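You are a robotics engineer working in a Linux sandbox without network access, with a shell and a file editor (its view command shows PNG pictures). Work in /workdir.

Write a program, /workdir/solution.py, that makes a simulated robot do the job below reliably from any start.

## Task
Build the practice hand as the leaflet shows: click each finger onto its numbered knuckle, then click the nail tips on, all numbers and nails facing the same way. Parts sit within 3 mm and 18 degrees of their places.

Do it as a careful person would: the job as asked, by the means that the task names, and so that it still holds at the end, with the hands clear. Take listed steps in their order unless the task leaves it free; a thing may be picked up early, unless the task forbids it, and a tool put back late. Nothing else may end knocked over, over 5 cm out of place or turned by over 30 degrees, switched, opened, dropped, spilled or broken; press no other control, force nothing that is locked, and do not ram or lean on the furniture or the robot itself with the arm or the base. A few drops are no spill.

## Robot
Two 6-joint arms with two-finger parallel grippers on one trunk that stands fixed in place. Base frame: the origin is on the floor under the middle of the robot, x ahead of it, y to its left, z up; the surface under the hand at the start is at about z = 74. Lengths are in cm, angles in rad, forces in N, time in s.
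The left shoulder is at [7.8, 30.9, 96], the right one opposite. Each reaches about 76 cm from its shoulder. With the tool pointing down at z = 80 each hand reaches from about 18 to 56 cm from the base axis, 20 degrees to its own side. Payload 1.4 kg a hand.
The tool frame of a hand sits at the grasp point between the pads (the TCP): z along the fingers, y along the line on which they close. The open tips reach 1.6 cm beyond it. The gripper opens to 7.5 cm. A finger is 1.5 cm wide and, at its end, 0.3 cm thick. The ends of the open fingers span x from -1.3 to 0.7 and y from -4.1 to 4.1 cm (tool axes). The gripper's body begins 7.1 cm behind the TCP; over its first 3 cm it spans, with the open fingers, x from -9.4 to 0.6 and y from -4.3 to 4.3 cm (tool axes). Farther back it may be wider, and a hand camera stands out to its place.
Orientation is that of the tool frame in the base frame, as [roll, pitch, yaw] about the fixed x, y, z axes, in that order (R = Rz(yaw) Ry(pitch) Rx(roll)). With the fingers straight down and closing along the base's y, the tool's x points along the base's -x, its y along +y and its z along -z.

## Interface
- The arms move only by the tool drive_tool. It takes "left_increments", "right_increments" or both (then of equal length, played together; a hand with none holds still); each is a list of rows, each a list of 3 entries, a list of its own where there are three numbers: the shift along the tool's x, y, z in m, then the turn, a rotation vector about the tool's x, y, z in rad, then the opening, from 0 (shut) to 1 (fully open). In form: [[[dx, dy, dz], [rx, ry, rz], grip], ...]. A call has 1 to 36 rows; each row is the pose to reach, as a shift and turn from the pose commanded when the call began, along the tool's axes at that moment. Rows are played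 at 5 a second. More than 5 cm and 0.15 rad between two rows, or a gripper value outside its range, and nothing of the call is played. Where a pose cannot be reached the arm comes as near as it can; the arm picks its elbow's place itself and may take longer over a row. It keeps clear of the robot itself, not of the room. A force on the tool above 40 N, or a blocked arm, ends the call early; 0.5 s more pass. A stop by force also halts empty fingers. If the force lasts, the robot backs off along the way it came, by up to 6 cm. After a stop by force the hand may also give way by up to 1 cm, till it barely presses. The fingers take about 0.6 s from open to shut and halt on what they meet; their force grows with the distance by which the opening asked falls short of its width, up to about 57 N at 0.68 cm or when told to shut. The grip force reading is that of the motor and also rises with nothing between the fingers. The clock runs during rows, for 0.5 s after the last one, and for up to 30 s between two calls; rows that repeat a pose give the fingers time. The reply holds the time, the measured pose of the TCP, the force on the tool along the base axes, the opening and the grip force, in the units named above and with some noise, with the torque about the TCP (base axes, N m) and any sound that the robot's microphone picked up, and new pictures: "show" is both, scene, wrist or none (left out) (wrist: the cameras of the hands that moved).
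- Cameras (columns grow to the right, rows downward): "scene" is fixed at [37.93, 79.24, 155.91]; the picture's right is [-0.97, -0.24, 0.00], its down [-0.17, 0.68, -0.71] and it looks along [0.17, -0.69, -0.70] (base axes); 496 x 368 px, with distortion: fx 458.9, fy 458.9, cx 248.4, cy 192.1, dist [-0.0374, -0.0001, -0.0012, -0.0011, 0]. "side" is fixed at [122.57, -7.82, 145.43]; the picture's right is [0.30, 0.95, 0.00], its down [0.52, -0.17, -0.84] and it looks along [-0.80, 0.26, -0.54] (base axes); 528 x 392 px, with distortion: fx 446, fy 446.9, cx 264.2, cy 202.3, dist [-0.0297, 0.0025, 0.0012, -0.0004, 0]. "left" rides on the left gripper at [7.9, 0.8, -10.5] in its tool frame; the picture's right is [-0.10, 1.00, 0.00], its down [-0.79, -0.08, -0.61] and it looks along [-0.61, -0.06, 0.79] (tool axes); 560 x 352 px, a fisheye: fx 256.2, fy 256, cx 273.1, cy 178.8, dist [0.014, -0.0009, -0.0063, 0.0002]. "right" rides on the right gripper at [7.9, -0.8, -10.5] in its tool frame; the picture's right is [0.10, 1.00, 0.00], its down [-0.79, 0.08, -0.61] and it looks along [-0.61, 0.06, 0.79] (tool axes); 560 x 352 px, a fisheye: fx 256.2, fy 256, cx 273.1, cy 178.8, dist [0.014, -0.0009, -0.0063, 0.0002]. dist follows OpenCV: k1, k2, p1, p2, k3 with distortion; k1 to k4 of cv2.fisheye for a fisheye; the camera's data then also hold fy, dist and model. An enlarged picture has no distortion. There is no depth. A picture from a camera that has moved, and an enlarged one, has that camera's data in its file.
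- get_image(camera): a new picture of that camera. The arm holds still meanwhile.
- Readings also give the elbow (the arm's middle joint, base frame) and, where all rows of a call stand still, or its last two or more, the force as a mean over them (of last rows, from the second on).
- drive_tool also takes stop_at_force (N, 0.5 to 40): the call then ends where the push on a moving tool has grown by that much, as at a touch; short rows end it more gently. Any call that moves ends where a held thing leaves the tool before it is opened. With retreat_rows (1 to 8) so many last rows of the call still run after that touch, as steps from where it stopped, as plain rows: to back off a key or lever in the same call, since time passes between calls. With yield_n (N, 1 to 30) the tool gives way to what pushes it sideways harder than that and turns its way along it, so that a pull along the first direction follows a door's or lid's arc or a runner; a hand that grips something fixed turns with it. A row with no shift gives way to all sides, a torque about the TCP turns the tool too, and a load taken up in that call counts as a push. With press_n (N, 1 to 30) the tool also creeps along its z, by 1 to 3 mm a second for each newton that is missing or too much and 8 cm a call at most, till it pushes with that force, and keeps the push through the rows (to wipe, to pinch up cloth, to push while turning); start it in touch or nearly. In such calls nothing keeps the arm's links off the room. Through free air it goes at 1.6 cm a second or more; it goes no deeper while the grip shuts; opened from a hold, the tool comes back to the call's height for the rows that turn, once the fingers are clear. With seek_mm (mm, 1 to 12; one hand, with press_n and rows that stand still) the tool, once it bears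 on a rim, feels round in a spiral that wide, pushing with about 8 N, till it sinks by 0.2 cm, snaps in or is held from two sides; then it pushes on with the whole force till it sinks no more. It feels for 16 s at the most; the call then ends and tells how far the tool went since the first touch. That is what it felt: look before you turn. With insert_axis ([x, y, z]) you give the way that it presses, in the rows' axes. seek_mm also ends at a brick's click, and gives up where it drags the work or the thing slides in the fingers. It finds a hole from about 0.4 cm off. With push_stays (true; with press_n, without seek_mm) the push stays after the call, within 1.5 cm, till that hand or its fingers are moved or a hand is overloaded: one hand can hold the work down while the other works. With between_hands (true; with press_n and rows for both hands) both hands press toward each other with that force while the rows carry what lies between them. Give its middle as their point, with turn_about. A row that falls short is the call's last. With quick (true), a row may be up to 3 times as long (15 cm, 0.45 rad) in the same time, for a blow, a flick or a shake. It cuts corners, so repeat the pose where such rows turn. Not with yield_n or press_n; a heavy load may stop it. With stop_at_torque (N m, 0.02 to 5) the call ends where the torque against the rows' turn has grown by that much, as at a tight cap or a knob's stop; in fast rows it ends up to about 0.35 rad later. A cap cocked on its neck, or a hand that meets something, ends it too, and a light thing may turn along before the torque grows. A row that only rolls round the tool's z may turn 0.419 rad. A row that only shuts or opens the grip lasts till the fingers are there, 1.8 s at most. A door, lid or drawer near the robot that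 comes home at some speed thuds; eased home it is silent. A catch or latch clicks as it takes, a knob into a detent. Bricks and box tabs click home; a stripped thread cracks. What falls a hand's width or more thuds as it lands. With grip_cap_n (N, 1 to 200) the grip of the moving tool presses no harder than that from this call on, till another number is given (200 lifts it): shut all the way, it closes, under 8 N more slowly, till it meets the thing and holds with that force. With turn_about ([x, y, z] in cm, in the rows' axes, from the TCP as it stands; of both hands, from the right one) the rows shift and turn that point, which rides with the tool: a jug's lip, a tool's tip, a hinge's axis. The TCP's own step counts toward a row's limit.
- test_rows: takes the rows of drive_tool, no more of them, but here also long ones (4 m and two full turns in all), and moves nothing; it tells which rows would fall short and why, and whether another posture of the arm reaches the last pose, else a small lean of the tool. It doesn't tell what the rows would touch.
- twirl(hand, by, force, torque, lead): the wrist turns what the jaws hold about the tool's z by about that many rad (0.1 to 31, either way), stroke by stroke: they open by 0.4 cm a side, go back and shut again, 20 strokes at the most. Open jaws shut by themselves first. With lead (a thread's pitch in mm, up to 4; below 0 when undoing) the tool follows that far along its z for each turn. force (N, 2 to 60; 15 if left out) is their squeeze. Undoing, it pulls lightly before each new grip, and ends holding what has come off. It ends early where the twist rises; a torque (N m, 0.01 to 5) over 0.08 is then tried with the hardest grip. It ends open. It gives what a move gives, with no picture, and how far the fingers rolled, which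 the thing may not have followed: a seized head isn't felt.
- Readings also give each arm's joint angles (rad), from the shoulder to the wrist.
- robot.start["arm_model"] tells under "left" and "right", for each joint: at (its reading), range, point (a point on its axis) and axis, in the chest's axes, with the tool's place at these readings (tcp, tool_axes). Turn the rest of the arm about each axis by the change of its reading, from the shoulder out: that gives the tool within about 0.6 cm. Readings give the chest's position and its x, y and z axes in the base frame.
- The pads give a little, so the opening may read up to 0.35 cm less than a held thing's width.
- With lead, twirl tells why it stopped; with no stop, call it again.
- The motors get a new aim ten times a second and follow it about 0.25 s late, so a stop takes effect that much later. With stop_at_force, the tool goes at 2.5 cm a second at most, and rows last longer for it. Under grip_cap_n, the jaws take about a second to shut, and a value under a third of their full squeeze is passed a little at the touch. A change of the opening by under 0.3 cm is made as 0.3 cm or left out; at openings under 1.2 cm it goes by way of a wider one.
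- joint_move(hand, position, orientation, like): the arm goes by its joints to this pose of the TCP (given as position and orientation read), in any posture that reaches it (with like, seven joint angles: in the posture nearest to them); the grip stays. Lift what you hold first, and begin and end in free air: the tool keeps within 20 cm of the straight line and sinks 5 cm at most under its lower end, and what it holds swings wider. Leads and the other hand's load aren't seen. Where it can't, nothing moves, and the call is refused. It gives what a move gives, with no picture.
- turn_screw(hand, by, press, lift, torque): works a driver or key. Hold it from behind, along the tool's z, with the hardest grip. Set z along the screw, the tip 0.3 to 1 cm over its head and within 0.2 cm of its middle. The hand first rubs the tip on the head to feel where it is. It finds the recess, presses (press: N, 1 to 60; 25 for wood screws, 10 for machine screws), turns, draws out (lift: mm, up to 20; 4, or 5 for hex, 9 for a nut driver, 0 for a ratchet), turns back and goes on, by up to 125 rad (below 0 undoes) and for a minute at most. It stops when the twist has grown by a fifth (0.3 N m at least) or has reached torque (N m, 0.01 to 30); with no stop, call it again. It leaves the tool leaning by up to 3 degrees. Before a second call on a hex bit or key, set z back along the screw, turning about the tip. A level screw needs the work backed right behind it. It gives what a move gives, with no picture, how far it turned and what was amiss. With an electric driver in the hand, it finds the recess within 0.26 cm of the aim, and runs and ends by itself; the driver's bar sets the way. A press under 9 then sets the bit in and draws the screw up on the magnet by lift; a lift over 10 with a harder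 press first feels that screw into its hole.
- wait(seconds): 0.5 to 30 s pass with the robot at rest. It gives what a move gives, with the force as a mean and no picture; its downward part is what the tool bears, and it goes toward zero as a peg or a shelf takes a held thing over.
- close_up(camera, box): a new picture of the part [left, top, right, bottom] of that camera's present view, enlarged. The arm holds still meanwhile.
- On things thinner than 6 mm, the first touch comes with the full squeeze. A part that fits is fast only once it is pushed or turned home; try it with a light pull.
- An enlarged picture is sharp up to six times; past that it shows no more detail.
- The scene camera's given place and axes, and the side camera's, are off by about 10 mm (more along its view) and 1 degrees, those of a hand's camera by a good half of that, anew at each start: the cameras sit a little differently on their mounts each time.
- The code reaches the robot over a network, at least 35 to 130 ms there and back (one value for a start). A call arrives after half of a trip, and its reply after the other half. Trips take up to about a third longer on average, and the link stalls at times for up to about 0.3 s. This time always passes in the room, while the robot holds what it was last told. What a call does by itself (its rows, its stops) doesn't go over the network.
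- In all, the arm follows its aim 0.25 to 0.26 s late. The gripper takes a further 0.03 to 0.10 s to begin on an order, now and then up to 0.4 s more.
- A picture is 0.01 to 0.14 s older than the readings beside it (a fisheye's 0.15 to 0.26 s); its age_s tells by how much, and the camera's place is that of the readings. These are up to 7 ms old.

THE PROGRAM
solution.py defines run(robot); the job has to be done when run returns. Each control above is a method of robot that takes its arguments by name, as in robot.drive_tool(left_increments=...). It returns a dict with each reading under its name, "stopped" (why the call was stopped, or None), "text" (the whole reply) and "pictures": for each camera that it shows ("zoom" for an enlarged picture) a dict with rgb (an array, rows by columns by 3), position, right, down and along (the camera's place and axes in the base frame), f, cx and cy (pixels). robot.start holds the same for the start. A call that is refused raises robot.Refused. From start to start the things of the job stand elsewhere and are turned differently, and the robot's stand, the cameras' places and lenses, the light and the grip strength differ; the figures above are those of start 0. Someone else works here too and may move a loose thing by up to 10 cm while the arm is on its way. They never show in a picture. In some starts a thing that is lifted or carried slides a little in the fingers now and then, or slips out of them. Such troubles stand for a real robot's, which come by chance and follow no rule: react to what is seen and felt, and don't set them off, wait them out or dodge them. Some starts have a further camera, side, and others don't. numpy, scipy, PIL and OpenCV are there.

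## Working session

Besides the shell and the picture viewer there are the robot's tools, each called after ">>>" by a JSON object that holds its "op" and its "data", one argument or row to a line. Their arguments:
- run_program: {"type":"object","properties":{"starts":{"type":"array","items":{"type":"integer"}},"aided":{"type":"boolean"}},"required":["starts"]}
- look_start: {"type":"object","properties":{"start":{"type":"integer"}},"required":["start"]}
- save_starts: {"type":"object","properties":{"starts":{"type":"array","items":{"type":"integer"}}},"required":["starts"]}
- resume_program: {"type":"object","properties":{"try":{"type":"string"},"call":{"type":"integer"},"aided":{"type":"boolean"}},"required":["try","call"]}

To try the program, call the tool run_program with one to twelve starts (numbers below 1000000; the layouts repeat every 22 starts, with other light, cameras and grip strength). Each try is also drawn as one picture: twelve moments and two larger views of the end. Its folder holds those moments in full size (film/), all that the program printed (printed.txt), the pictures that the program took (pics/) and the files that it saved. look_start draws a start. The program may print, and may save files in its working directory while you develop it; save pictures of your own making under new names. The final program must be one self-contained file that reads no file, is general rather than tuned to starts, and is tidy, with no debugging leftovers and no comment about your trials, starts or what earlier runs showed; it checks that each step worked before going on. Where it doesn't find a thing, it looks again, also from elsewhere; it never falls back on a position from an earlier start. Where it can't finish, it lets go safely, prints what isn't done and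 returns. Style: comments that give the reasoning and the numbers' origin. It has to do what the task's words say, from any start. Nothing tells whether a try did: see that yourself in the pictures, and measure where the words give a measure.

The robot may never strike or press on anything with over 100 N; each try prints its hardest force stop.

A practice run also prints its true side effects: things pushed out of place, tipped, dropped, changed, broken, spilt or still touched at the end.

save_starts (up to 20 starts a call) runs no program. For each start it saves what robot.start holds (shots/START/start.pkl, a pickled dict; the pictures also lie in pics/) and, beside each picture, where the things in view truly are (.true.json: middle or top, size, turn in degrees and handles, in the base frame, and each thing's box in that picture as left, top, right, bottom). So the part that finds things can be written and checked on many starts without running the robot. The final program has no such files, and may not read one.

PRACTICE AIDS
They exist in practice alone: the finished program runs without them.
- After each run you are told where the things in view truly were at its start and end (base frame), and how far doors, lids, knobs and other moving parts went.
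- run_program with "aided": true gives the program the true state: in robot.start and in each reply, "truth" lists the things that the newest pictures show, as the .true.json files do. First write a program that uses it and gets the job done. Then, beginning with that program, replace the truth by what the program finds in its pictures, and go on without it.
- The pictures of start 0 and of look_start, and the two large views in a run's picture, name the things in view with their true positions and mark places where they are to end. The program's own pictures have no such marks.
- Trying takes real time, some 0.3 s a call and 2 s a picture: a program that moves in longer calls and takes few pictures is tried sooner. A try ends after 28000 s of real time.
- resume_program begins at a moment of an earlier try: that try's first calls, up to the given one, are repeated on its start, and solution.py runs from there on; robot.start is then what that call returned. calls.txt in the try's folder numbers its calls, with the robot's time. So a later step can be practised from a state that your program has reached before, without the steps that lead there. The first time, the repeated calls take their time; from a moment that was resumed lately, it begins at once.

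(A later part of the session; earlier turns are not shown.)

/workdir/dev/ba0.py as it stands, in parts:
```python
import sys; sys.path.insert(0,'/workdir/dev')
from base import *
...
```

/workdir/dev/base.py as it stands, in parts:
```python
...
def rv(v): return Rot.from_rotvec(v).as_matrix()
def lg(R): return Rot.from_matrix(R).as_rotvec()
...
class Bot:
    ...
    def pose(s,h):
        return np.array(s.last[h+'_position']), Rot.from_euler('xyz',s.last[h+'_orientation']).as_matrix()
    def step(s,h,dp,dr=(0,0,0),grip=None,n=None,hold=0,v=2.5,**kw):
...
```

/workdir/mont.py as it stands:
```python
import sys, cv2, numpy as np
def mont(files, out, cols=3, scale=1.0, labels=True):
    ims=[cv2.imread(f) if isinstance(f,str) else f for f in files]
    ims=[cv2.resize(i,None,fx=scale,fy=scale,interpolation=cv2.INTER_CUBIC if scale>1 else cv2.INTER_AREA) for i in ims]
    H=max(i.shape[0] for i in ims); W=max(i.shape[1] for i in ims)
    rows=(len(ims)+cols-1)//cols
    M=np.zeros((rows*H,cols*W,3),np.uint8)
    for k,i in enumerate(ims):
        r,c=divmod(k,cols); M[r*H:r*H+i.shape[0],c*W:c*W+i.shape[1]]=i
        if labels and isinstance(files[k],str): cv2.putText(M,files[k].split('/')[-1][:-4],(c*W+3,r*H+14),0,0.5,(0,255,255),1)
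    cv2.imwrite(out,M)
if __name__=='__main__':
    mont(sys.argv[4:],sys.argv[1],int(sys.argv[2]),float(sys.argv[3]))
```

View /workdir/pics/a.png

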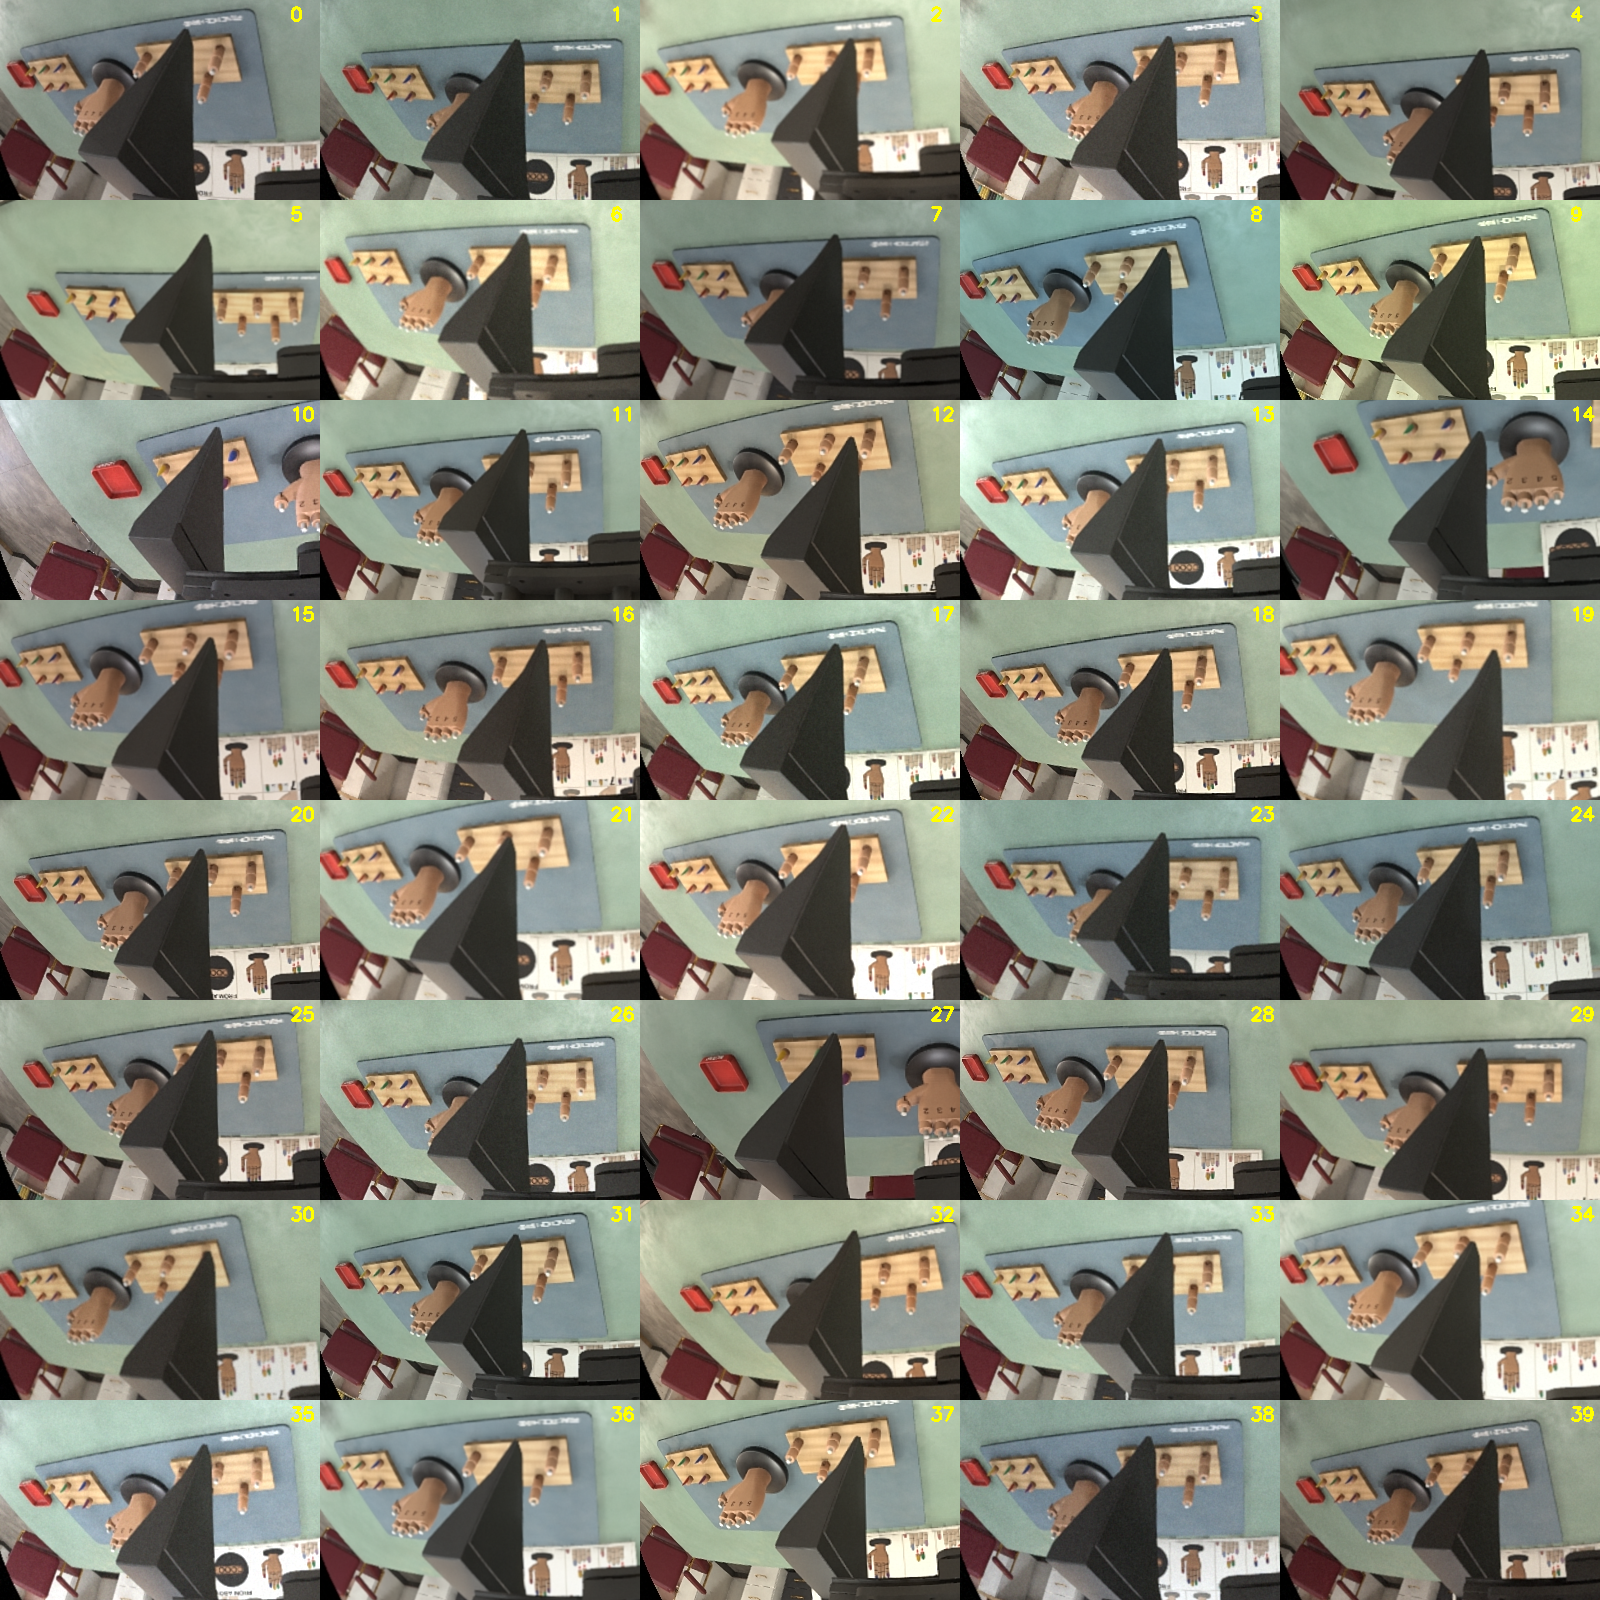

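```bash
cd /workdir/runs/006_start3; python3 ../../mont.py /workdir/pics/a.png 3 1 f0z0.png f1z0.png f2z0.png s2z0.png s2z1.png s3z0.png n1z0.png j1.png j2.png
```

```text
(no output)
```

View /workdir/pics/a.png

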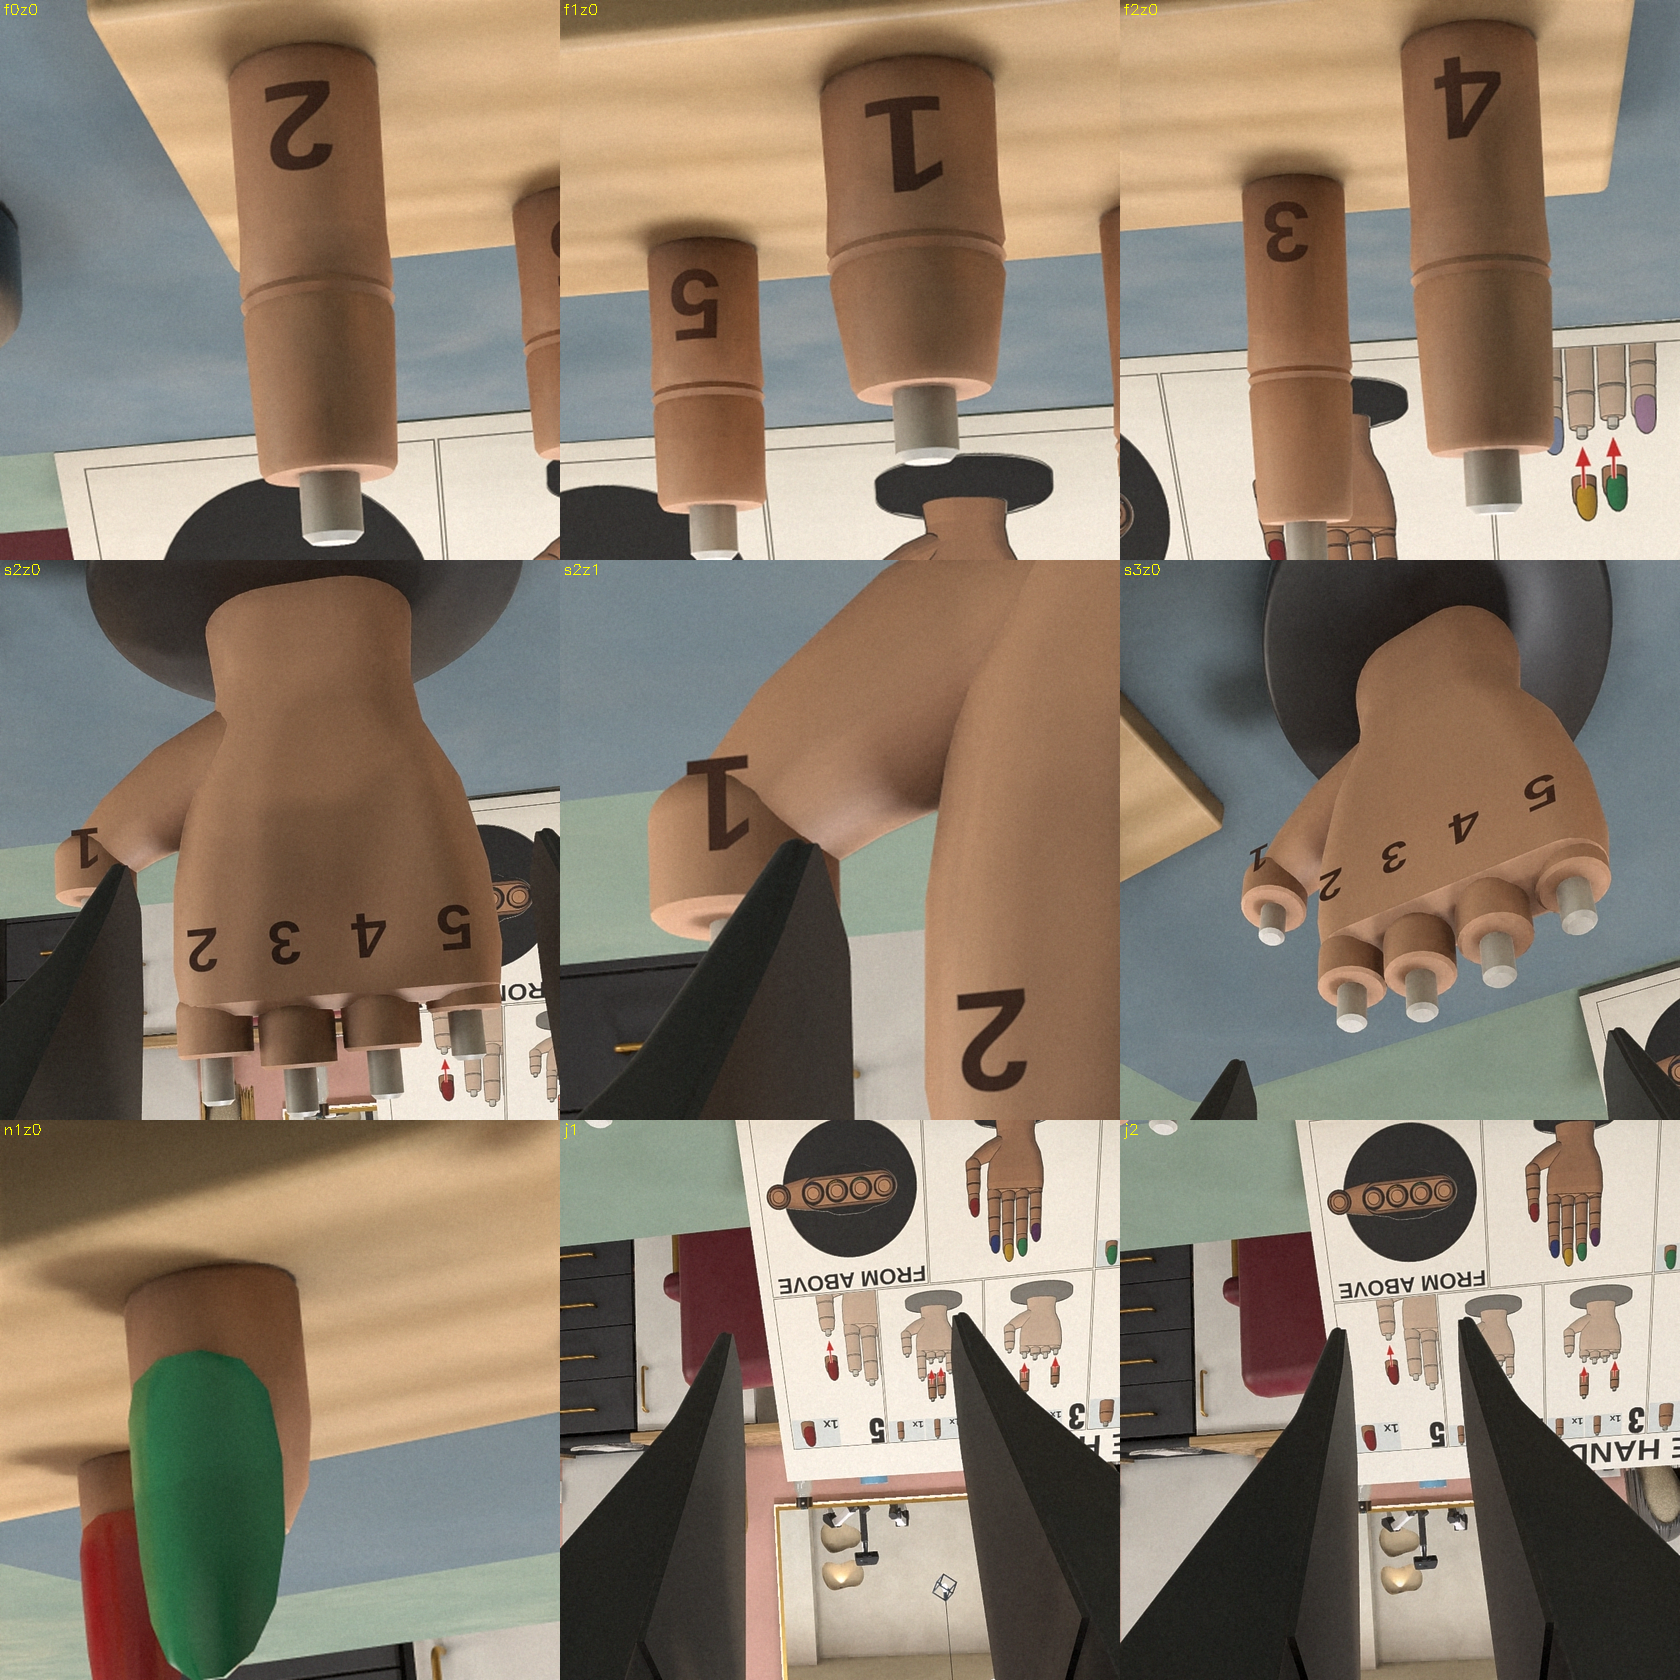

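```bash
cd /workdir; cat > dev/vis0.py <<'EOF'
import sys; sys.path.insert(0,'/workdir/dev')
from base import *
def pose(R=np.eye(3),p=(0,0,0)):
    T=np.eye(4); T[:3,:3]=R; T[:3,3]=p; return T
def inv(T): return pose(T[:3,:3].T,-T[:3,:3].T@T[:3,3])
def app(T,P): return P@T[:3,:3].T+T[:3,3]
def unit(v): return v/(np.linalg.norm(v,axis=-1,keepdims=True)+1e-12)
def nudge(T,d,c=(0,0,0)):
    "shift d[:3], turn d[3:] about point c, all in T's own frame"
    R=rv(d[3:]); c=np.asarray(c,float); return T@pose(R,d[:3]+c-R@c)
class Solid:
    def __init__(s,rings,creases=(),sharp=False,traced=True,name='',skip=()):
        rings=np.asarray(rings,float); s.name=name; s.traced=traced; s.sharp=sharp
        mid=rings.mean(1,keepdims=True)
        V=s.V=np.concatenate([np.broadcast_to(mid[:1],rings[:1].shape),rings,np.broadcast_to(mid[-1:],rings[:1].shape)])
        Wv=np.roll(V,-1,1); s.N=unit(np.cross(Wv[1:]-V[:-1],V[1:]-Wv[:-1])); s.M=(V[1:]+V[:-1]+Wv[1:]+Wv[:-1])/4
        if np.sum(s.N[0,0]*(mid[0,0]-mid[-1,0]))<0: s.N=-s.N
        s.D=(s.N*s.M).sum(-1); s.crease=np.zeros(len(rings),bool); s.crease[list(creases)]=True
        s.use=np.ones(len(rings),bool); s.use[list(skip)]=False
        up=s.N[-1,0]; k=len(rings)-1; h=mid[:,0]@up
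        s.PN=np.concatenate([s.N[1:-1],np.tile([up,-up],(k,1,1))],1); s.PD=np.c_[s.D[1:-1]-0.015,h[1:]+1e-3,-h[:-1]+1e-3]
        s.PD[-1,-2]-=0.015; s.PD[0,-1]-=0.015
        s.c=rings.reshape(-1,3).mean(0); s.r=np.linalg.norm(rings-s.c,axis=-1).max()
    def edges(s,C):
        "index pairs into V (flat) of contour edges seen from C, and whether each is an outline"
        F=s.N@C>s.D; m,n=s.V.shape[:2]; I=np.arange(m*n).reshape(m,n); J=np.roll(I,-1,1)
        a=F[1:-1]; b=np.roll(a,1,1); out=a!=b; e=out|(a&b&s.sharp)
        ro=F[1:]!=F[:-1]; re=(ro|(F[1:]&F[:-1]&s.crease[:,None]))&s.use[:,None]
        return np.r_[I[1:-2][e],I[1:-1][re]],np.r_[I[2:-1][e],J[1:-1][re]],np.r_[out[e],ro[re]]
    def hides(s,C,P,grow=0):
        d=P-C; L=np.linalg.norm(d,axis=1); u=d/L[:,None]; w=s.c-C; a=u@w
        near=np.nonzero((w@w-a*a<(s.r+grow)**2)&(a-s.r-grow<L))[0]; hid=np.zeros(len(P),bool)
        if len(near):
            den=np.einsum('bpk,nk->nbp',s.PN,d[near]); t=(s.PD+grow-s.PN@C)/np.where(den==0,1e-12,den)
            t0=np.where(den<0,t,0).max(2); t1=np.where(den>=0,t,1).min(2); hid[near]=(t0<t1).any(1)
        return hid
A32=np.arange(32)*np.pi/16
def lathe(prof,at=(0,0,0),**kw):
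    return Solid([np.c_[r*np.cos(A32),r*np.sin(A32),np.full(32,z)]+at for r,z in prof],**kw)
def slab(cx,cy,hx,hy,z0,z1,**kw):
    return Solid([[[cx-hx,cy-hy,z],[cx+hx,cy-hy,z],[cx+hx,cy+hy,z],[cx-hx,cy+hy,z]] for z in(z0,z1)],creases=(0,1),sharp=True,**kw)
class Pic:
    def __init__(s,p):
        s.p=p; s.rgb=p['rgb']; s.f=p['f']; s.fish=p.get('model')=='fisheye'; s.h,s.w=s.rgb.shape[:2]
        s.T=pose(Rot.from_matrix(np.c_[p['right'],p['down'],p['along']]).as_matrix(),p['position'])
        g=cv2.GaussianBlur(s.rgb.astype(np.float32),(0,0),0.7 if s.fish else 1.1)
        g=np.sqrt(g+8)*2; r,gr,b=g[...,0],g[...,1],g[...,2]
        s.I=np.dstack([(r+gr+b)/3,(r-gr)*1.5,(r+gr)/2-b])
    def px(s,X):
        x,y,z=X[...,0],X[...,1],X[...,2]
        if s.fish:
            r=np.hypot(x,y)+1e-9; t=np.arctan2(r,z); k=s.p['dist']; t2=t*t; g=t*(1+t2*(k[0]+t2*(k[1]+t2*(k[2]+t2*k[3]))))/r
        else: g=1/np.maximum(z,1e-3)
        return np.stack([s.f*x*g+s.p['cx'],s.p.get('fy',s.f)*y*g+s.p['cy']],-1)
    def inside(s,u,m=3): 
        ok=(u[:,0]>m)&(u[:,1]>m)&(u[:,0]<s.w-1-m)&(u[:,1]<s.h-1-m)
        return ok
    def profile(s,u,n,L):
        "edge strength along normals, offsets -L..L"
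        o=np.arange(-L-1,L+2); t=n[:,::-1]*[1,-1]; v=0
        for k in(-1.5,0,1.5):
            q=(u[:,None]+o[None,:,None]*n[:,None]+k*t[:,None]).astype(np.float32)
            v=v+cv2.remap(s.I,q[...,0],q[...,1],cv2.INTER_LINEAR,borderMode=cv2.BORDER_REPLICATE)/3
        return np.linalg.norm(v[:,2:]-v[:,:-2],axis=2)
    def maps(s,sig):
        gx=cv2.Sobel(s.I,-1,1,0)/4; gy=cv2.Sobel(s.I,-1,0,1)/4
        a,b,c=(gx*gx).sum(2),(gy*gy).sum(2),(gx*gy).sum(2); mag=np.sqrt(a+b); th=np.arctan2(2*c,a-b)
        w=mag**2/(mag**2+1.2**2); out=[]
        for k in range(12):
            m=(w*np.maximum(np.cos(th-k*np.pi/6),0)**3).astype(np.float32)
            m=cv2.GaussianBlur(cv2.dilate(m,np.ones((2*int(sig)+1,)*2)),(0,0),sig)
            out.append(m-0.7*cv2.blur(m,(int(12*sig)|1,)*2))
        return np.array(out)
def samples(pic,solids,T,others=(),gap=5,margin=3):
    "contour points of solids (body pose T in camera frame)"
    C=inv(T)[:3,3]; out=[]
    for si,s in enumerate(solids):
        if not s.traced: continue
        ia,ib,o=s.edges(C); V=s.V.reshape(-1,3); a,b=V[ia],V[ib]
        ln=np.linalg.norm(np.cross(b-a,unit((a+b)/2-C)),axis=1)/np.linalg.norm((a+b)/2-C,axis=1)*pic.f
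        cum=np.cumsum(ln); at=np.arange(gap/2,cum[-1] if len(cum) else 0,gap); k=np.searchsorted(cum,at)
        t=1-(cum[k]-at)/ln[k]
        out.append(np.c_[a[k]+t[:,None]*(b-a)[k],unit((b-a)[k]),o[k],np.full(len(k),si),ia[k],ib[k],t])
    S=np.concatenate(out); X=app(T,S[:,:3]); S=S[(X[:,2]>2)&pic.inside(pic.px(X),margin)]
    for s in solids: S=S[~s.hides(C,S[:,:3])]
    for s,To,g in others:
        S=S[~s.hides(inv(To)[:3,3],app(inv(To)@T,S[:,:3]),g)]
    return S
def proj(pic,S,T):
    u=pic.px(app(T,S[:,:3])); t=unit(pic.px(app(T,S[:,:3]+0.01*S[:,3:6]))-u); return u,t[:,::-1]*[1,-1]
def match(pic,u,n,sig):
    L=int(np.ceil(2.5*sig))+1; g=pic.profile(u,n,L); o=np.arange(-L+1,L)
    c=g[:,1:-1]; pk=(c>=g[:,:-2])&(c>g[:,2:]); off=o+0.5*(g[:,:-2]-g[:,2:])/np.minimum(g[:,:-2]-2*c+g[:,2:],-1e-6)*pk
    sc=pk*c**2/(c**2+1.2**2)*np.exp(-0.5*(off/sig)**2); k=sc.argmax(1); i=np.arange(len(u))
    return off[i,k],sc[i,k]
def search(pic,solids,T,c,reach,others=(),rolls=(0,),scales=(1,),sig=2.0):
    S=samples(pic,solids,T,others,gap=7,margin=-reach/2); u,n=proj(pic,S,T); M=pic.maps(sig); pad=int(2*reach+120)
    M=np.pad(M,((0,0),(pad,pad),(pad,pad))); st=int(sig); best=(-1e9,); Xc=app(T,np.asarray(c,float)); R=int(reach)
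    for ro in rolls:
        for sc in scales:
            Q=rv(unit(Xc)*ro); T2=pose(Q,Xc*sc-Q@Xc)@T; u,n=proj(pic,S,T2); b=np.round(np.arctan2(n[:,1],n[:,0])/np.pi*12).astype(int)%12
            acc=0
            for (x,y),k in zip(np.round(u).astype(int)+pad,b):
                if R<=x<M.shape[2]-R and R<=y<M.shape[1]-R: acc=acc+M[k,y-R:y+R+1:st,x-R:x+R+1:st]
            j=np.unravel_index(acc.argmax(),acc.shape)
            if acc[j]>best[0]: best=(acc[j],T2,np.array(j[::-1])*st-R,ro,sc)
    _,T2,d,ro,sc=best; X=app(T2,np.asarray(c,float)); u0=pic.px(X)+d; w=np.zeros(3)
    e=np.cross(unit(X),[0,1,0]),np.cross(unit(X),[1,0,0])
    for _ in range(4):
        u=pic.px(rv(w)@X); J=np.array([(pic.px(rv(w+1e-4*a)@X)-u)/1e-4 for a in e]).T; k=np.linalg.solve(J,u0-u); w=w+k[0]*e[0]+k[1]*e[1]
    return pose(rv(w))@T2,(best[0]/len(S),d,ro,sc)
def refine(pics,solids,T,c,prior,others=(),sigs=(5,4,3,2.5,2,1.5,1.2,1,1),T0=None):
    T0=T if T0 is None else T0; c=np.asarray(c,float)
    for it,sig in enumerate(sigs):
        if it%3==0: SS=[samples(p,solids,T,others) for p in pics]
        D=inv(T0)@T; e=np.r_[app(D,c)-c,lg(D[:3,:3])]; H=np.diag(1/np.array(prior)**2); g=-H@e; good=[]
        for p,S in zip(pics,SS):
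            if not len(S): continue
            u,n=proj(p,S,T); r,w=match(p,u,n,sig); good+=list(w)
            J=np.array([((p.px(app(nudge(T,d*1e-4,c),S[:,:3]))-u)*n).sum(1)/1e-4 for d in np.eye(6)]).T
            w=w/(sig*1.5)**2; H=H+J.T@(J*w[:,None]); g=g+J.T@(w*r)
        T=nudge(T,np.linalg.solve(H,g),c)
    return T,np.linalg.inv(H),np.mean(good)
def draw(pic,items,k=1):
    im=cv2.resize(pic.rgb[:,:,::-1],None,fx=k,fy=k,interpolation=cv2.INTER_CUBIC).copy()
    for S,T in items:
        if not len(S): continue
        u,n=proj(pic,S,T); r,w=match(pic,u,n,1.2)
        for p,ww in zip(u,w): cv2.circle(im,tuple(np.round(((p+.5)*k-.5)*16).astype(int)),14,(0,255,0) if ww>.3 else (0,0,255),-1,cv2.LINE_AA,4)
    return im
def load(f):
    d=pickle.load(open(f+'.pkl','rb')); d['rgb']=cv2.imread(f+'.png')[:,:,::-1]; return Pic(d)
EOF
cat > dev/geo0.py <<'EOF'
from vis0 import *
G=dict(pitch=2.1,ty=-6.3,tx=0.,kh0=9.5,kh1=14.2,kh2=14.5,kh3=14.3,kh4=13.5,kr0=1.05,kr1=.95,kr2=.95,kr3=.95,kr4=.9,kc=.12,kcz=.1,pr=.4,ph=1.,pc=.12,pcz=.12,palm=13.2,
 L0=3.6,L1=5.,L2=6.,L3=5.5,L4=4.,fr0=1.,fr1=.9,fr2=.9,fr3=.9,fr4=.83,ft0=.78,ft1=.78,ft2=.78,ft3=.78,ft4=.75,fw0=.95,fw1=.86,fw2=.86,fw3=.86,fw4=.79,fb0=1.,fb1=.9,fb2=.9,fb3=.9,fb4=.82,fg=.56,fwz=.42,qr=.35,qh=.8,qc=.1,qcz=.1,
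 nr0=.8,nr1=.8,nr2=.52,nz1=1.5,nz2=2.4,bh=1.4,bx=4.8,by=9.2,dr=6.,dh=1.1,dr2=5.7,dh2=1.4,fx=-3.5,fy=19.,nx=-3.5,ny=-20.,
 pz0=.8,pw0=.25,pw1=.6,pw2=.75,pw3=.72,pw4=.55,pw5=.25,px0=.88,px1=.88,px2=.88,px3=.88,px4=.88,px5=.88,pk=.65,pz5=3.7,palx=1.2,paly=4.2)
FP=[(-6.3,19),(-6.3,12),(-.7,22.5),(-6.3,26),(-.7,15.5)]
NP=[(-.7,-23.5),(-6.3,-13),(-6.3,-27),(-6.3,-20),(-.7,-16.5)]
def kn(g,i): return np.array([g['tx'],g['ty'],g['kh0']]) if i==0 else np.array([0,(i-2.5)*g['pitch'],g['kh%d'%i]])
def finger(g,i,at):
    L=g['L%d'%i]; r=g['fr%d'%i]
    return [lathe([(r,0),(g['fw%d'%i],g['fwz']*L),(g['fb%d'%i],g['fg']*L),(g['ft%d'%i],L)],at,creases=[3],skip=[1,2],name='f%d'%i),
      lathe([(g['qr'],L),(g['qr'],L+g['qh']-g['qcz']),(g['qr']-g['qc'],L+g['qh'])],at,creases=[1],name='fp')]
def nail(g,at):
    t=np.linspace(-1,1,9); zs=[g['pz0'],g['pz0']+.25,1.7,2.6,3.3,g['pz5']]
    rings=[np.c_[-g['px%d'%k]+g['pk']*(t*g['pw%d'%k])**2,t*g['pw%d'%k],np.full(9,z)]+at for k,z in enumerate(zs)]
    pl=Solid(rings,name='plate')
    return [lathe([(g['nr0'],0),(g['nr1'],g['nz1']),(g['nr2'],g['nz2'])],at,creases=[2],skip=[1],name='nail'),pl]
def stand(g):
    S=[lathe([(g['dr'],0),(g['dr'],g['dh']),(g['dr2'],g['dh2'])],name='disc')]
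    for i in range(5):
        r=g['kr%d'%i]; at=kn(g,i); low=-1.2 if i==0 else g['palm']-at[2]
        S+=[lathe([(r,low),(r,-g['kcz']),(r-g['kc'],0)],at,creases=[1],skip=[0],name='k%d'%i),lathe([(g['pr'],0),(g['pr'],g['ph']-g['pcz']),(g['pr']-g['pc'],g['ph'])],at,creases=[1],name='kp')]
    se=lambda a,b,z: np.c_[a*np.sign(np.cos(A32))*abs(np.cos(A32))**.6,b*np.sign(np.sin(A32))*abs(np.sin(A32))**.6,np.full(32,z)]
    S.append(Solid([se(1.8,2.6,1.4),se(1.6,2.4,4.5),se(1.7,3.7,7),se(1.5,4.3,10.5),se(g['palx'],g['paly'],g['palm'])],traced=False))
    S.append(Solid([np.c_[r*np.cos(A32),y+r*1.3*np.sin(A32),np.full(32,z)] for r,y,z in[(1.3,-2,4.8),(1.2,-4.5,7),(1,-6,8.5)]],traced=False))
    return S
def kit(g):
    S=stand(g)+[slab(g['fx'],g['fy'],g['bx'],g['by'],0,g['bh'],name='blk'),slab(g['nx'],g['ny'],g['bx'],g['by'],0,g['bh'],name='blk')]
    for i in range(5):
        S+=finger(g,i,[FP[i][0]+3.5+g['fx'],FP[i][1]-19+g['fy'],g['bh']])+nail(g,[NP[i][0]+3.5+g['nx'],NP[i][1]+20+g['ny'],g['bh']])
    return S
def jaws(w):
    out=[]
    for s in(-1,1):
        out.append(Solid([[[x0,s*w/2,z],[.7,s*w/2,z],[.7,s*(w/2+t),z],[x0,s*(w/2+t),z]] for z,x0,t in[(-7.1,-8.5,4.),(-4,-5.5,2.),(-1,-2.7,.9),(1.6,-.4,.3)]],sharp=True,creases=[3]))
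    return out
def toolT(st,h): return pose(Rot.from_euler('xyz',st[h+'_orientation']).as_matrix(),st[h+'_position'])
KIT3=pose(rv([0,0,np.radians(1)]),[52.0,14.95,74.8])
def which(p):
    st=p.p['state']; return min(('left','right'),key=lambda h:np.linalg.norm(app(inv(toolT(st,h)),p.T[:3,3])-[7.9,0,-10.5]))
def occ(p):
    h=which(p); st=p.p['state']; Tj=inv(p.T)@toolT(st,h); return [(s,Tj,.5) for s in jaws(st[h+'_gripper_width'])]
if __name__=='__main__':
    import glob,time
    sys.path.insert(0,'/workdir'); from mont import mont
    K=kit(G); ims=[]; out={}
    for n in 's0 s1 s2 s3 s4 f0 f1 f2 f3 n0 n1 r0 r1'.split():
        t=time.time(); p=load(f'/workdir/runs/006_start3/{n}w'); T=inv(p.T)@KIT3; h=which(p); c=app(inv(KIT3),np.array(p.p['state'][h+'_position'])); o=occ(p)
        T1,info=search(p,K,T,c,36,o,rolls=np.radians([-6,-4,-2,0,2,4,6]),scales=(.94,1,1.06))
        T2,cov,q=refine([p],K,T1,c,[1,1,1,.1,.1,.1],o)
        D=inv(T2)@T; print(n,info,round(q,2),'tcp err',app(D,c)-c,'rot',np.degrees(lg(D[:3,:3])),round(time.time()-t,1))
        ims.append(draw(p,[(samples(p,K,T2,o),T2)])); out[n]=(T2,c)
    mont(ims,'/workdir/pics/a.png',3); pickle.dump(out,open('/workdir/dev/p0.pkl','wb'))
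EOF
cd dev; python3 geo0.py
```

```text
s0 (np.float32(0.39078653), array([10, -8]), np.float64(-0.03490658503988659), 1) 0.66 tcp err [ 0.206 -0.728  0.139] rot [-0.297  0.277 -2.695] 0.2
s1 (np.float32(0.23240943), array([-2,  2]), np.float64(0.0), 1.06) 0.34 tcp err [ 0.034  0.182 -0.077] rot [ 0.384  2.05  -0.226] 0.2
s2 (np.float32(0.31132004), array([8, 4]), np.float64(-0.03490658503988659), 0.94) 0.61 tcp err [ 0.756  0.097 -0.505] rot [ 0.082  1.229 -2.669] 0.2
s3 (np.float32(0.35873193), array([6, 0]), np.float64(0.0), 1) 0.66 tcp err [ 0.765 -0.446 -0.461] rot [-0.946  2.068 -2.52 ] 0.1
s4 (np.float32(0.35943806), array([6, 8]), np.float64(-0.03490658503988659), 0.94) 0.64 tcp err [ 0.959  0.617 -0.67 ] rot [-0.653  2.774 -1.924] 0.1
f0 (np.float32(0.44525287), array([8, 2]), np.float64(0.0), 0.94) 0.7 tcp err [ 0.818 -0.246 -0.177] rot [-0.61   1.042 -2.683] 0.1
f1 (np.float32(0.4603027), array([12, -2]), np.float64(0.0), 0.94) 0.71 tcp err [ 0.832 -0.642 -0.06 ] rot [-1.065  0.59  -2.805] 0.1
f2 (np.float32(0.42177865), array([14, -6]), np.float64(0.0), 0.94) 0.7 tcp err [ 0.942 -0.839  0.011] rot [-1.475 -0.354 -2.721] 0.1
f3 (np.float32(0.44332), array([  8, -10]), np.float64(0.0), 0.94) 0.71 tcp err [ 0.386 -0.88   0.056] rot [-2.444 -1.401 -1.474] 0.1
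n0 (np.float32(0.33852348), array([2, 2]), np.float64(0.0), 1) 0.54 tcp err [ 0.128  0.02  -0.24 ] rot [ 0.13   0.21  -2.108] 0.1
n1 (np.float32(0.37596148), array([-4, 10]), np.float64(-0.03490658503988659), 0.94) 0.64 tcp err [ 0.9    0.272 -0.63 ] rot [ 1.665  1.197 -2.66 ] 0.1
r0 (np.float32(0.4067838), array([6, 6]), np.float64(-0.03490658503988659), 1.06) 0.68 tcp err [-1.287 -0.942 -0.106] rot [-0.322  0.862 -2.237] 0.1
r1 (np.float32(0.42055845), array([2, 6]), np.float64(-0.03490658503988659), 1.06) 0.7 tcp err [-1.15  -0.946  0.445] rot [-1.404  0.397 -1.885] 0.1
```

View /workdir/pics/a.png

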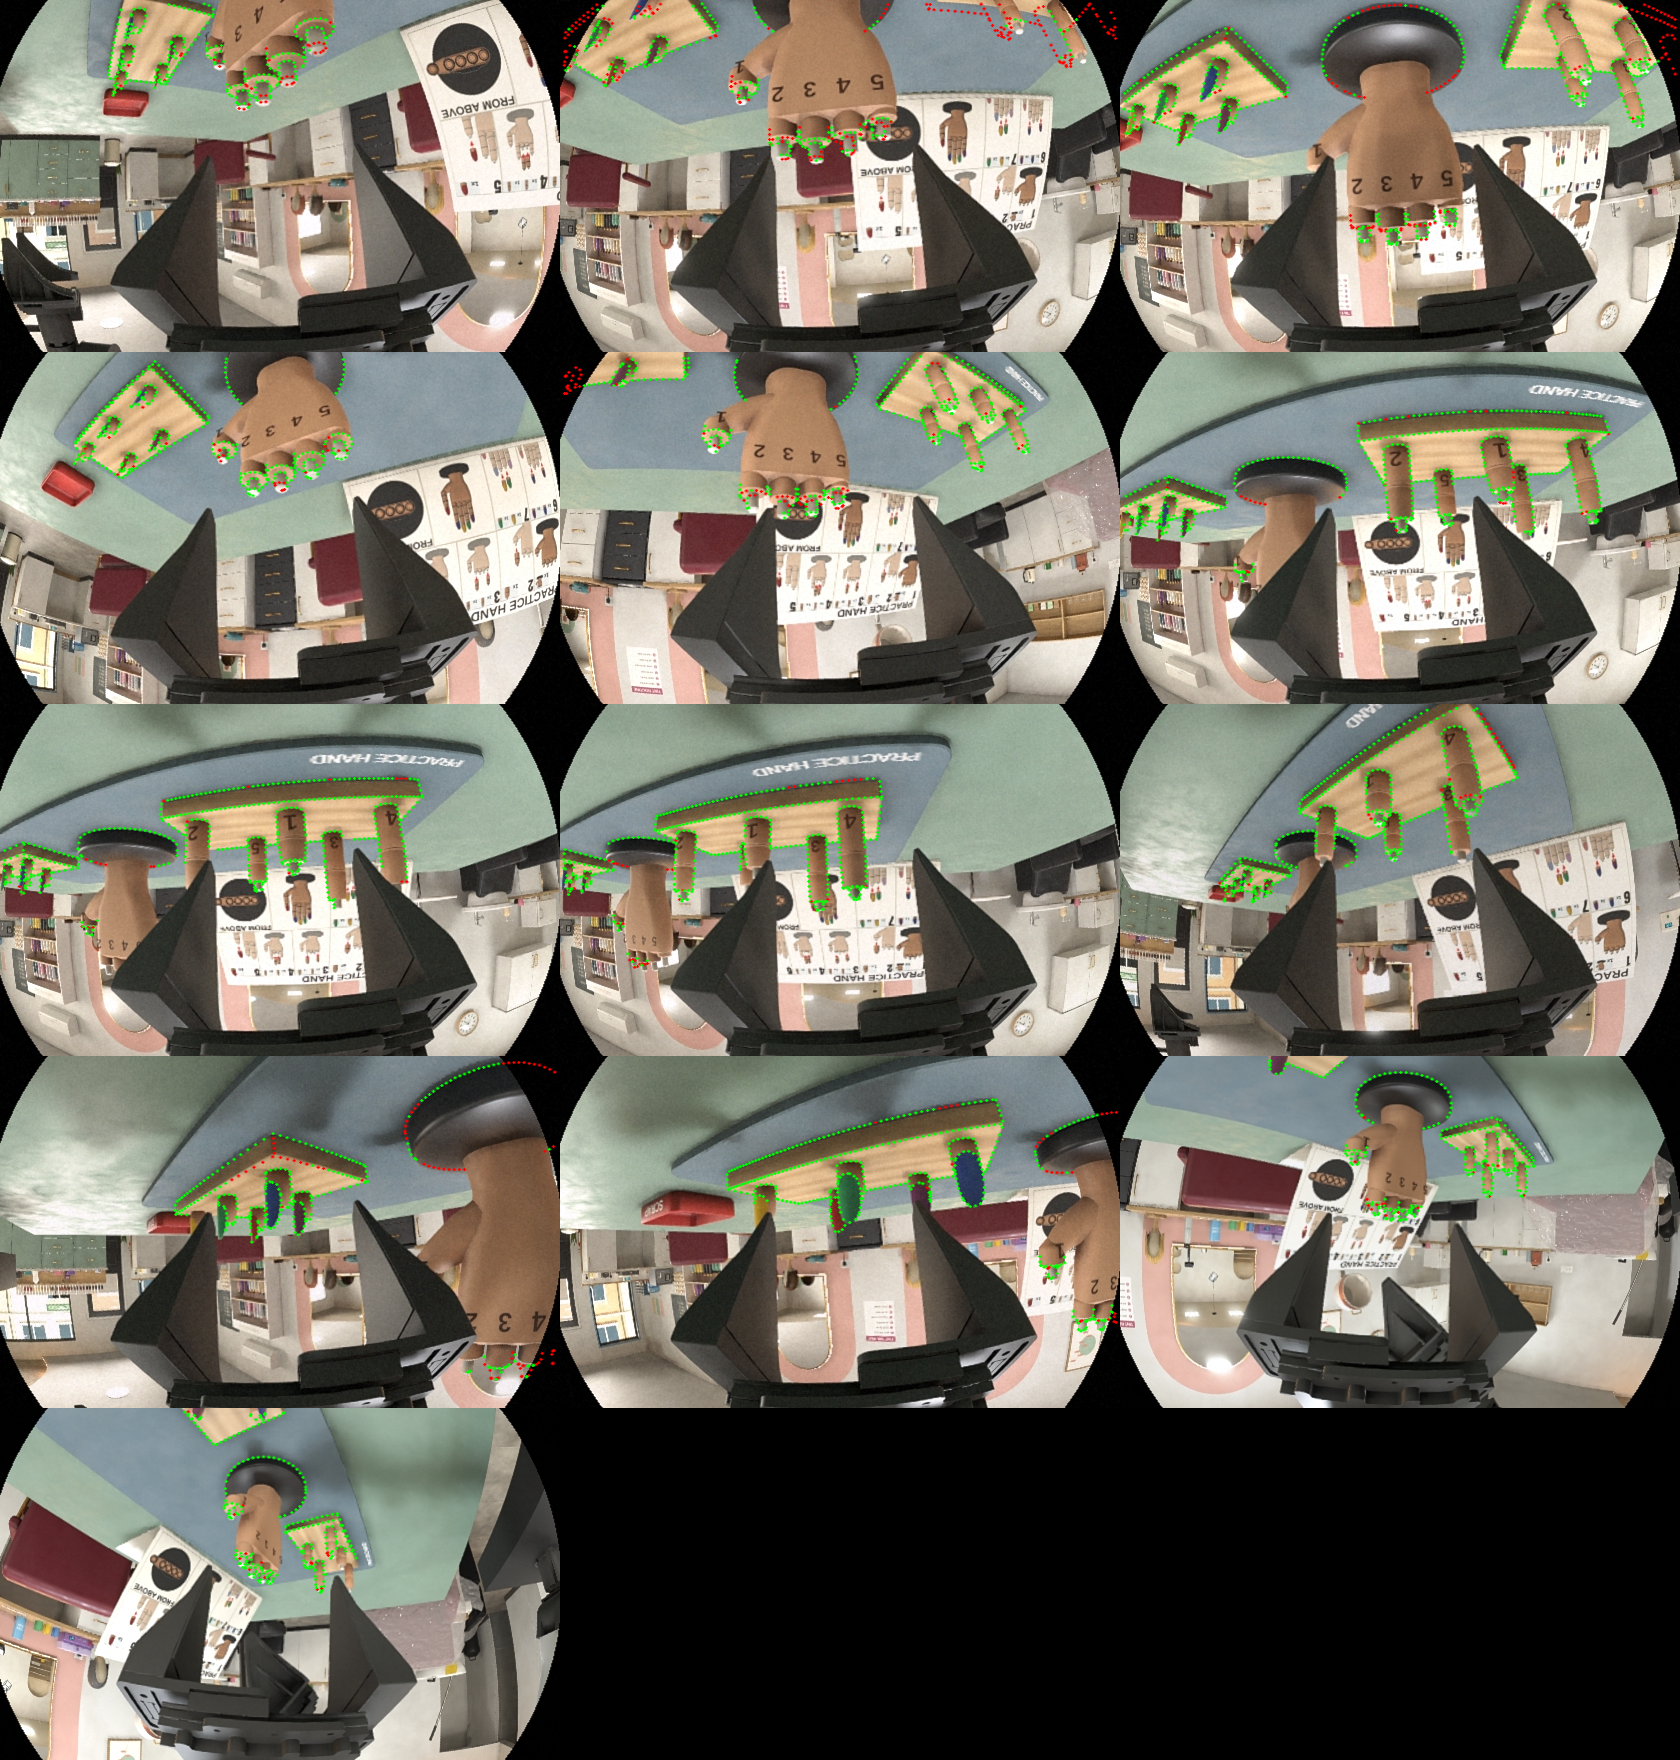

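```bash
cd /workdir/dev; python3 - <<'EOF'
s=open('vis0.py').read()
s=s.replace("        return ok\n","        return ok&(np.hypot(u[:,0]-s.p['cx'],u[:,1]-s.p['cy'])<268) if s.fish else ok\n")
open('vis0.py','w').write(s)
EOF
cat > geo1.py <<'EOF'
from geo0 import *
import glob
sys.path.insert(0,'/workdir'); from mont import mont
P0=pickle.load(open('p0.pkl','rb')); views=[]
for n,(T,c) in P0.items():
    w=load(f'/workdir/runs/006_start3/{n}w')
    if n=='s1':
        T4=load('/workdir/runs/006_start3/s2w').T@P0['s2'][0]; T=inv(w.T)@T4
        T,_=search(w,kit(G),T,c,20,occ(w)); T=refine([w],kit(G),T,c,[1,1,1,.1,.1,.1],occ(w))[0]
    pics=[w]+[load(f[:-4]) for f in sorted(glob.glob(f'/workdir/runs/006_start3/{n}z*.png'))]
    views.append(dict(n=n,T=T,c=c,pics=pics,rel=[inv(p.T)@w.T for p in pics]))
for fs,ref,c in((['a0','a1'],'s2',[0,0,12]),(['a2','a3'],'s2',[0,0,12]),(['b0','b1'],'f1',[-6,19,4]),(['c0','c1'],'r0',[-6,-20,3]),(['c2','c3'],'r0',[-6,-27,3])):
    pics=[load('/workdir/runs/004_start3/'+f) for f in fs]; w=pics[0]; T=inv(w.T)@load(f'/workdir/runs/006_start3/{ref}w').T@P0[ref][0]
    T,_=search(w,kit(G),T,c,40,occ(w),rolls=np.radians([-4,-2,0,2,4]),scales=(.9,.95,1,1.05,1.1)); T,_,q=refine([w],kit(G),T,c,[1,1,1,.1,.1,.1],occ(w)); print(fs,q)
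    views.append(dict(n=fs[0],T=T,c=np.array(c,float),pics=pics,rel=[inv(p.T)@w.T for p in pics]))
g=dict(G); names=[k for k in G if k not in('palx','paly','palm','bx','by','tx')]; nG=len(names)
for it,sig in enumerate([6,6,5,5,4,4,3,3,2.5,2,2,1.5,1.5,1.2,1.2]):
    K=kit(g); dV=[]
    for k in names:
        g2=dict(g); g2[k]+=1e-3; dV.append([(b.V-a.V).reshape(-1,3)/1e-3 for a,b in zip(K,kit(g2))])
    off=np.cumsum([0]+[s.V.size//3 for s in K]); dV=np.array([np.concatenate(d) for d in dV])
    N=nG+6*len(views); H=np.eye(N)*1e-2; b=np.zeros(N)
    for i,k in enumerate(names): H[i,i]=1/.15**2; b[i]=(G[k]-g[k])/.15**2
    qs=[]
    for vi,v in enumerate(views):
        for p,rel in zip(v['pics'],v['rel']):
            T=rel@v['T']; S=samples(p,K,T,occ(p),gap=4); u,n=proj(p,S,T); sg=max(1,sig/2.5) if p.fish else sig; r,w=match(p,u,n,sg)
            if not p.fish: qs.append(w.mean())
            Jp=np.array([((p.px(app(nudge(T,d*1e-4,v['c']),S[:,:3]))-u)*n).sum(1)/1e-4 for d in np.eye(6)]).T
            o=off[S[:,7].astype(int)]; t=S[:,10:11]; dP=dV[:,o+S[:,8].astype(int)]*(1-t)+dV[:,o+S[:,9].astype(int)]*t
            J=np.c_[np.einsum('gnk,nk->ng',dP,Jp[:,:3]),Jp]; ix=np.r_[:nG,nG+6*vi:nG+6*vi+6]; w=w/(1.5*sg)**2
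            H[np.ix_(ix,ix)]+=J.T@(J*w[:,None]); b[ix]+=J.T@(w*r)
    d=np.linalg.solve(H,b)
    for i,k in enumerate(names): g[k]+=d[i]
    for vi,v in enumerate(views): v['T']=nudge(v['T'],d[nG+6*vi:nG+6*vi+6],v['c'])
    print(it,np.mean(qs).round(3),end='; ')
sd=np.sqrt(np.diag(np.linalg.inv(H)))
print(', '.join(f'{k}={g[k]:.3f}({sd[i]*1000:.0f})' for i,k in enumerate(names)))
pickle.dump((g,[(v['n'],v['T']) for v in views]),open('g1.pkl','wb'))
K=kit(g); D={}
for v in views:
    for j,(p,rel) in enumerate(zip(v['pics'],v['rel'])):
        T=rel@v['T']; D[v['n'],j]=draw(p,[(samples(p,K,T,occ(p)),T)])
mont([D[k] for k in[('s0',2),('s3',1),('a2',1),('f0',1),('f1',1),('f2',1),('n0',1),('c0',1),('c2',1)]],'/workdir/pics/a.png',3)
EOF
time python3 geo1.py
```

```text
['a0', 'a1'] 0.663725438783517
['a2', 'a3'] 0.6577840615719733
['b0', 'b1'] 0.7269927919344099
['c0', 'c1'] 0.7517034728906925
['c2', 'c3'] 0.6609924668694357
0 0.628; 1 0.752; 2 0.769; 3 0.783; 4 0.773; 5 0.775; 6 0.752; 7 0.753; 8 0.734; 9 0.707; 10 0.711; 11 0.672; 12 0.676; 13 0.643; 14 0.645; pitch=2.147(2), ty=-6.399(7), kh0=9.389(10), kh1=13.900(10), kh2=14.299(11), kh3=13.997(10), kh4=13.195(10), kr0=1.089(4), kr1=0.984(2), kr2=0.987(2), kr3=0.985(2), kr4=0.934(9), kc=0.101(4), kcz=0.103(2), pr=0.424(1), ph=1.148(11), pc=0.187(60), pcz=0.067(11), L0=3.695(4), L1=5.116(6), L2=6.074(5), L3=5.611(6), L4=4.071(3), fr0=1.013(4), fr1=0.916(5), fr2=0.916(4), fr3=0.920(5), fr4=0.854(4), ft0=0.788(3), ft1=0.809(3), ft2=0.805(5), ft3=0.807(5), ft4=0.807(4), fw0=0.993(3), fw1=0.893(3), fw2=0.892(4), fw3=0.894(4), fw4=0.834(3), fb0=1.043(5), fb1=0.923(3), fb2=0.911(4), fb3=0.920(4), fb4=0.857(4), fg=0.598(7), fwz=0.392(17), qr=0.363(1), qh=0.733(5), qc=0.018(12), qcz=0.035(5), nr0=0.813(3), nr1=0.824(3), nr2=0.553(5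), nz1=1.582(17), nz2=2.431(4), bh=1.306(3), dr=5.968(8), dh=1.453(16), dr2=5.731(115), dh2=1.567(37), fx=-3.526(13), fy=19.003(11), nx=-3.543(12), ny=-20.032(11), pz0=0.897(4), pw0=0.339(11), pw1=0.653(4), pw2=0.738(2), pw3=0.714(2), pw4=0.579(3), pw5=0.238(7), px0=0.892(8), px1=0.909(6), px2=0.895(5), px3=0.888(5), px4=0.899(5), px5=0.876(8), pk=0.702(9), pz5=3.795(5)
real	0m18.128s
user	0m27.843s
sys	0m0.356s
```

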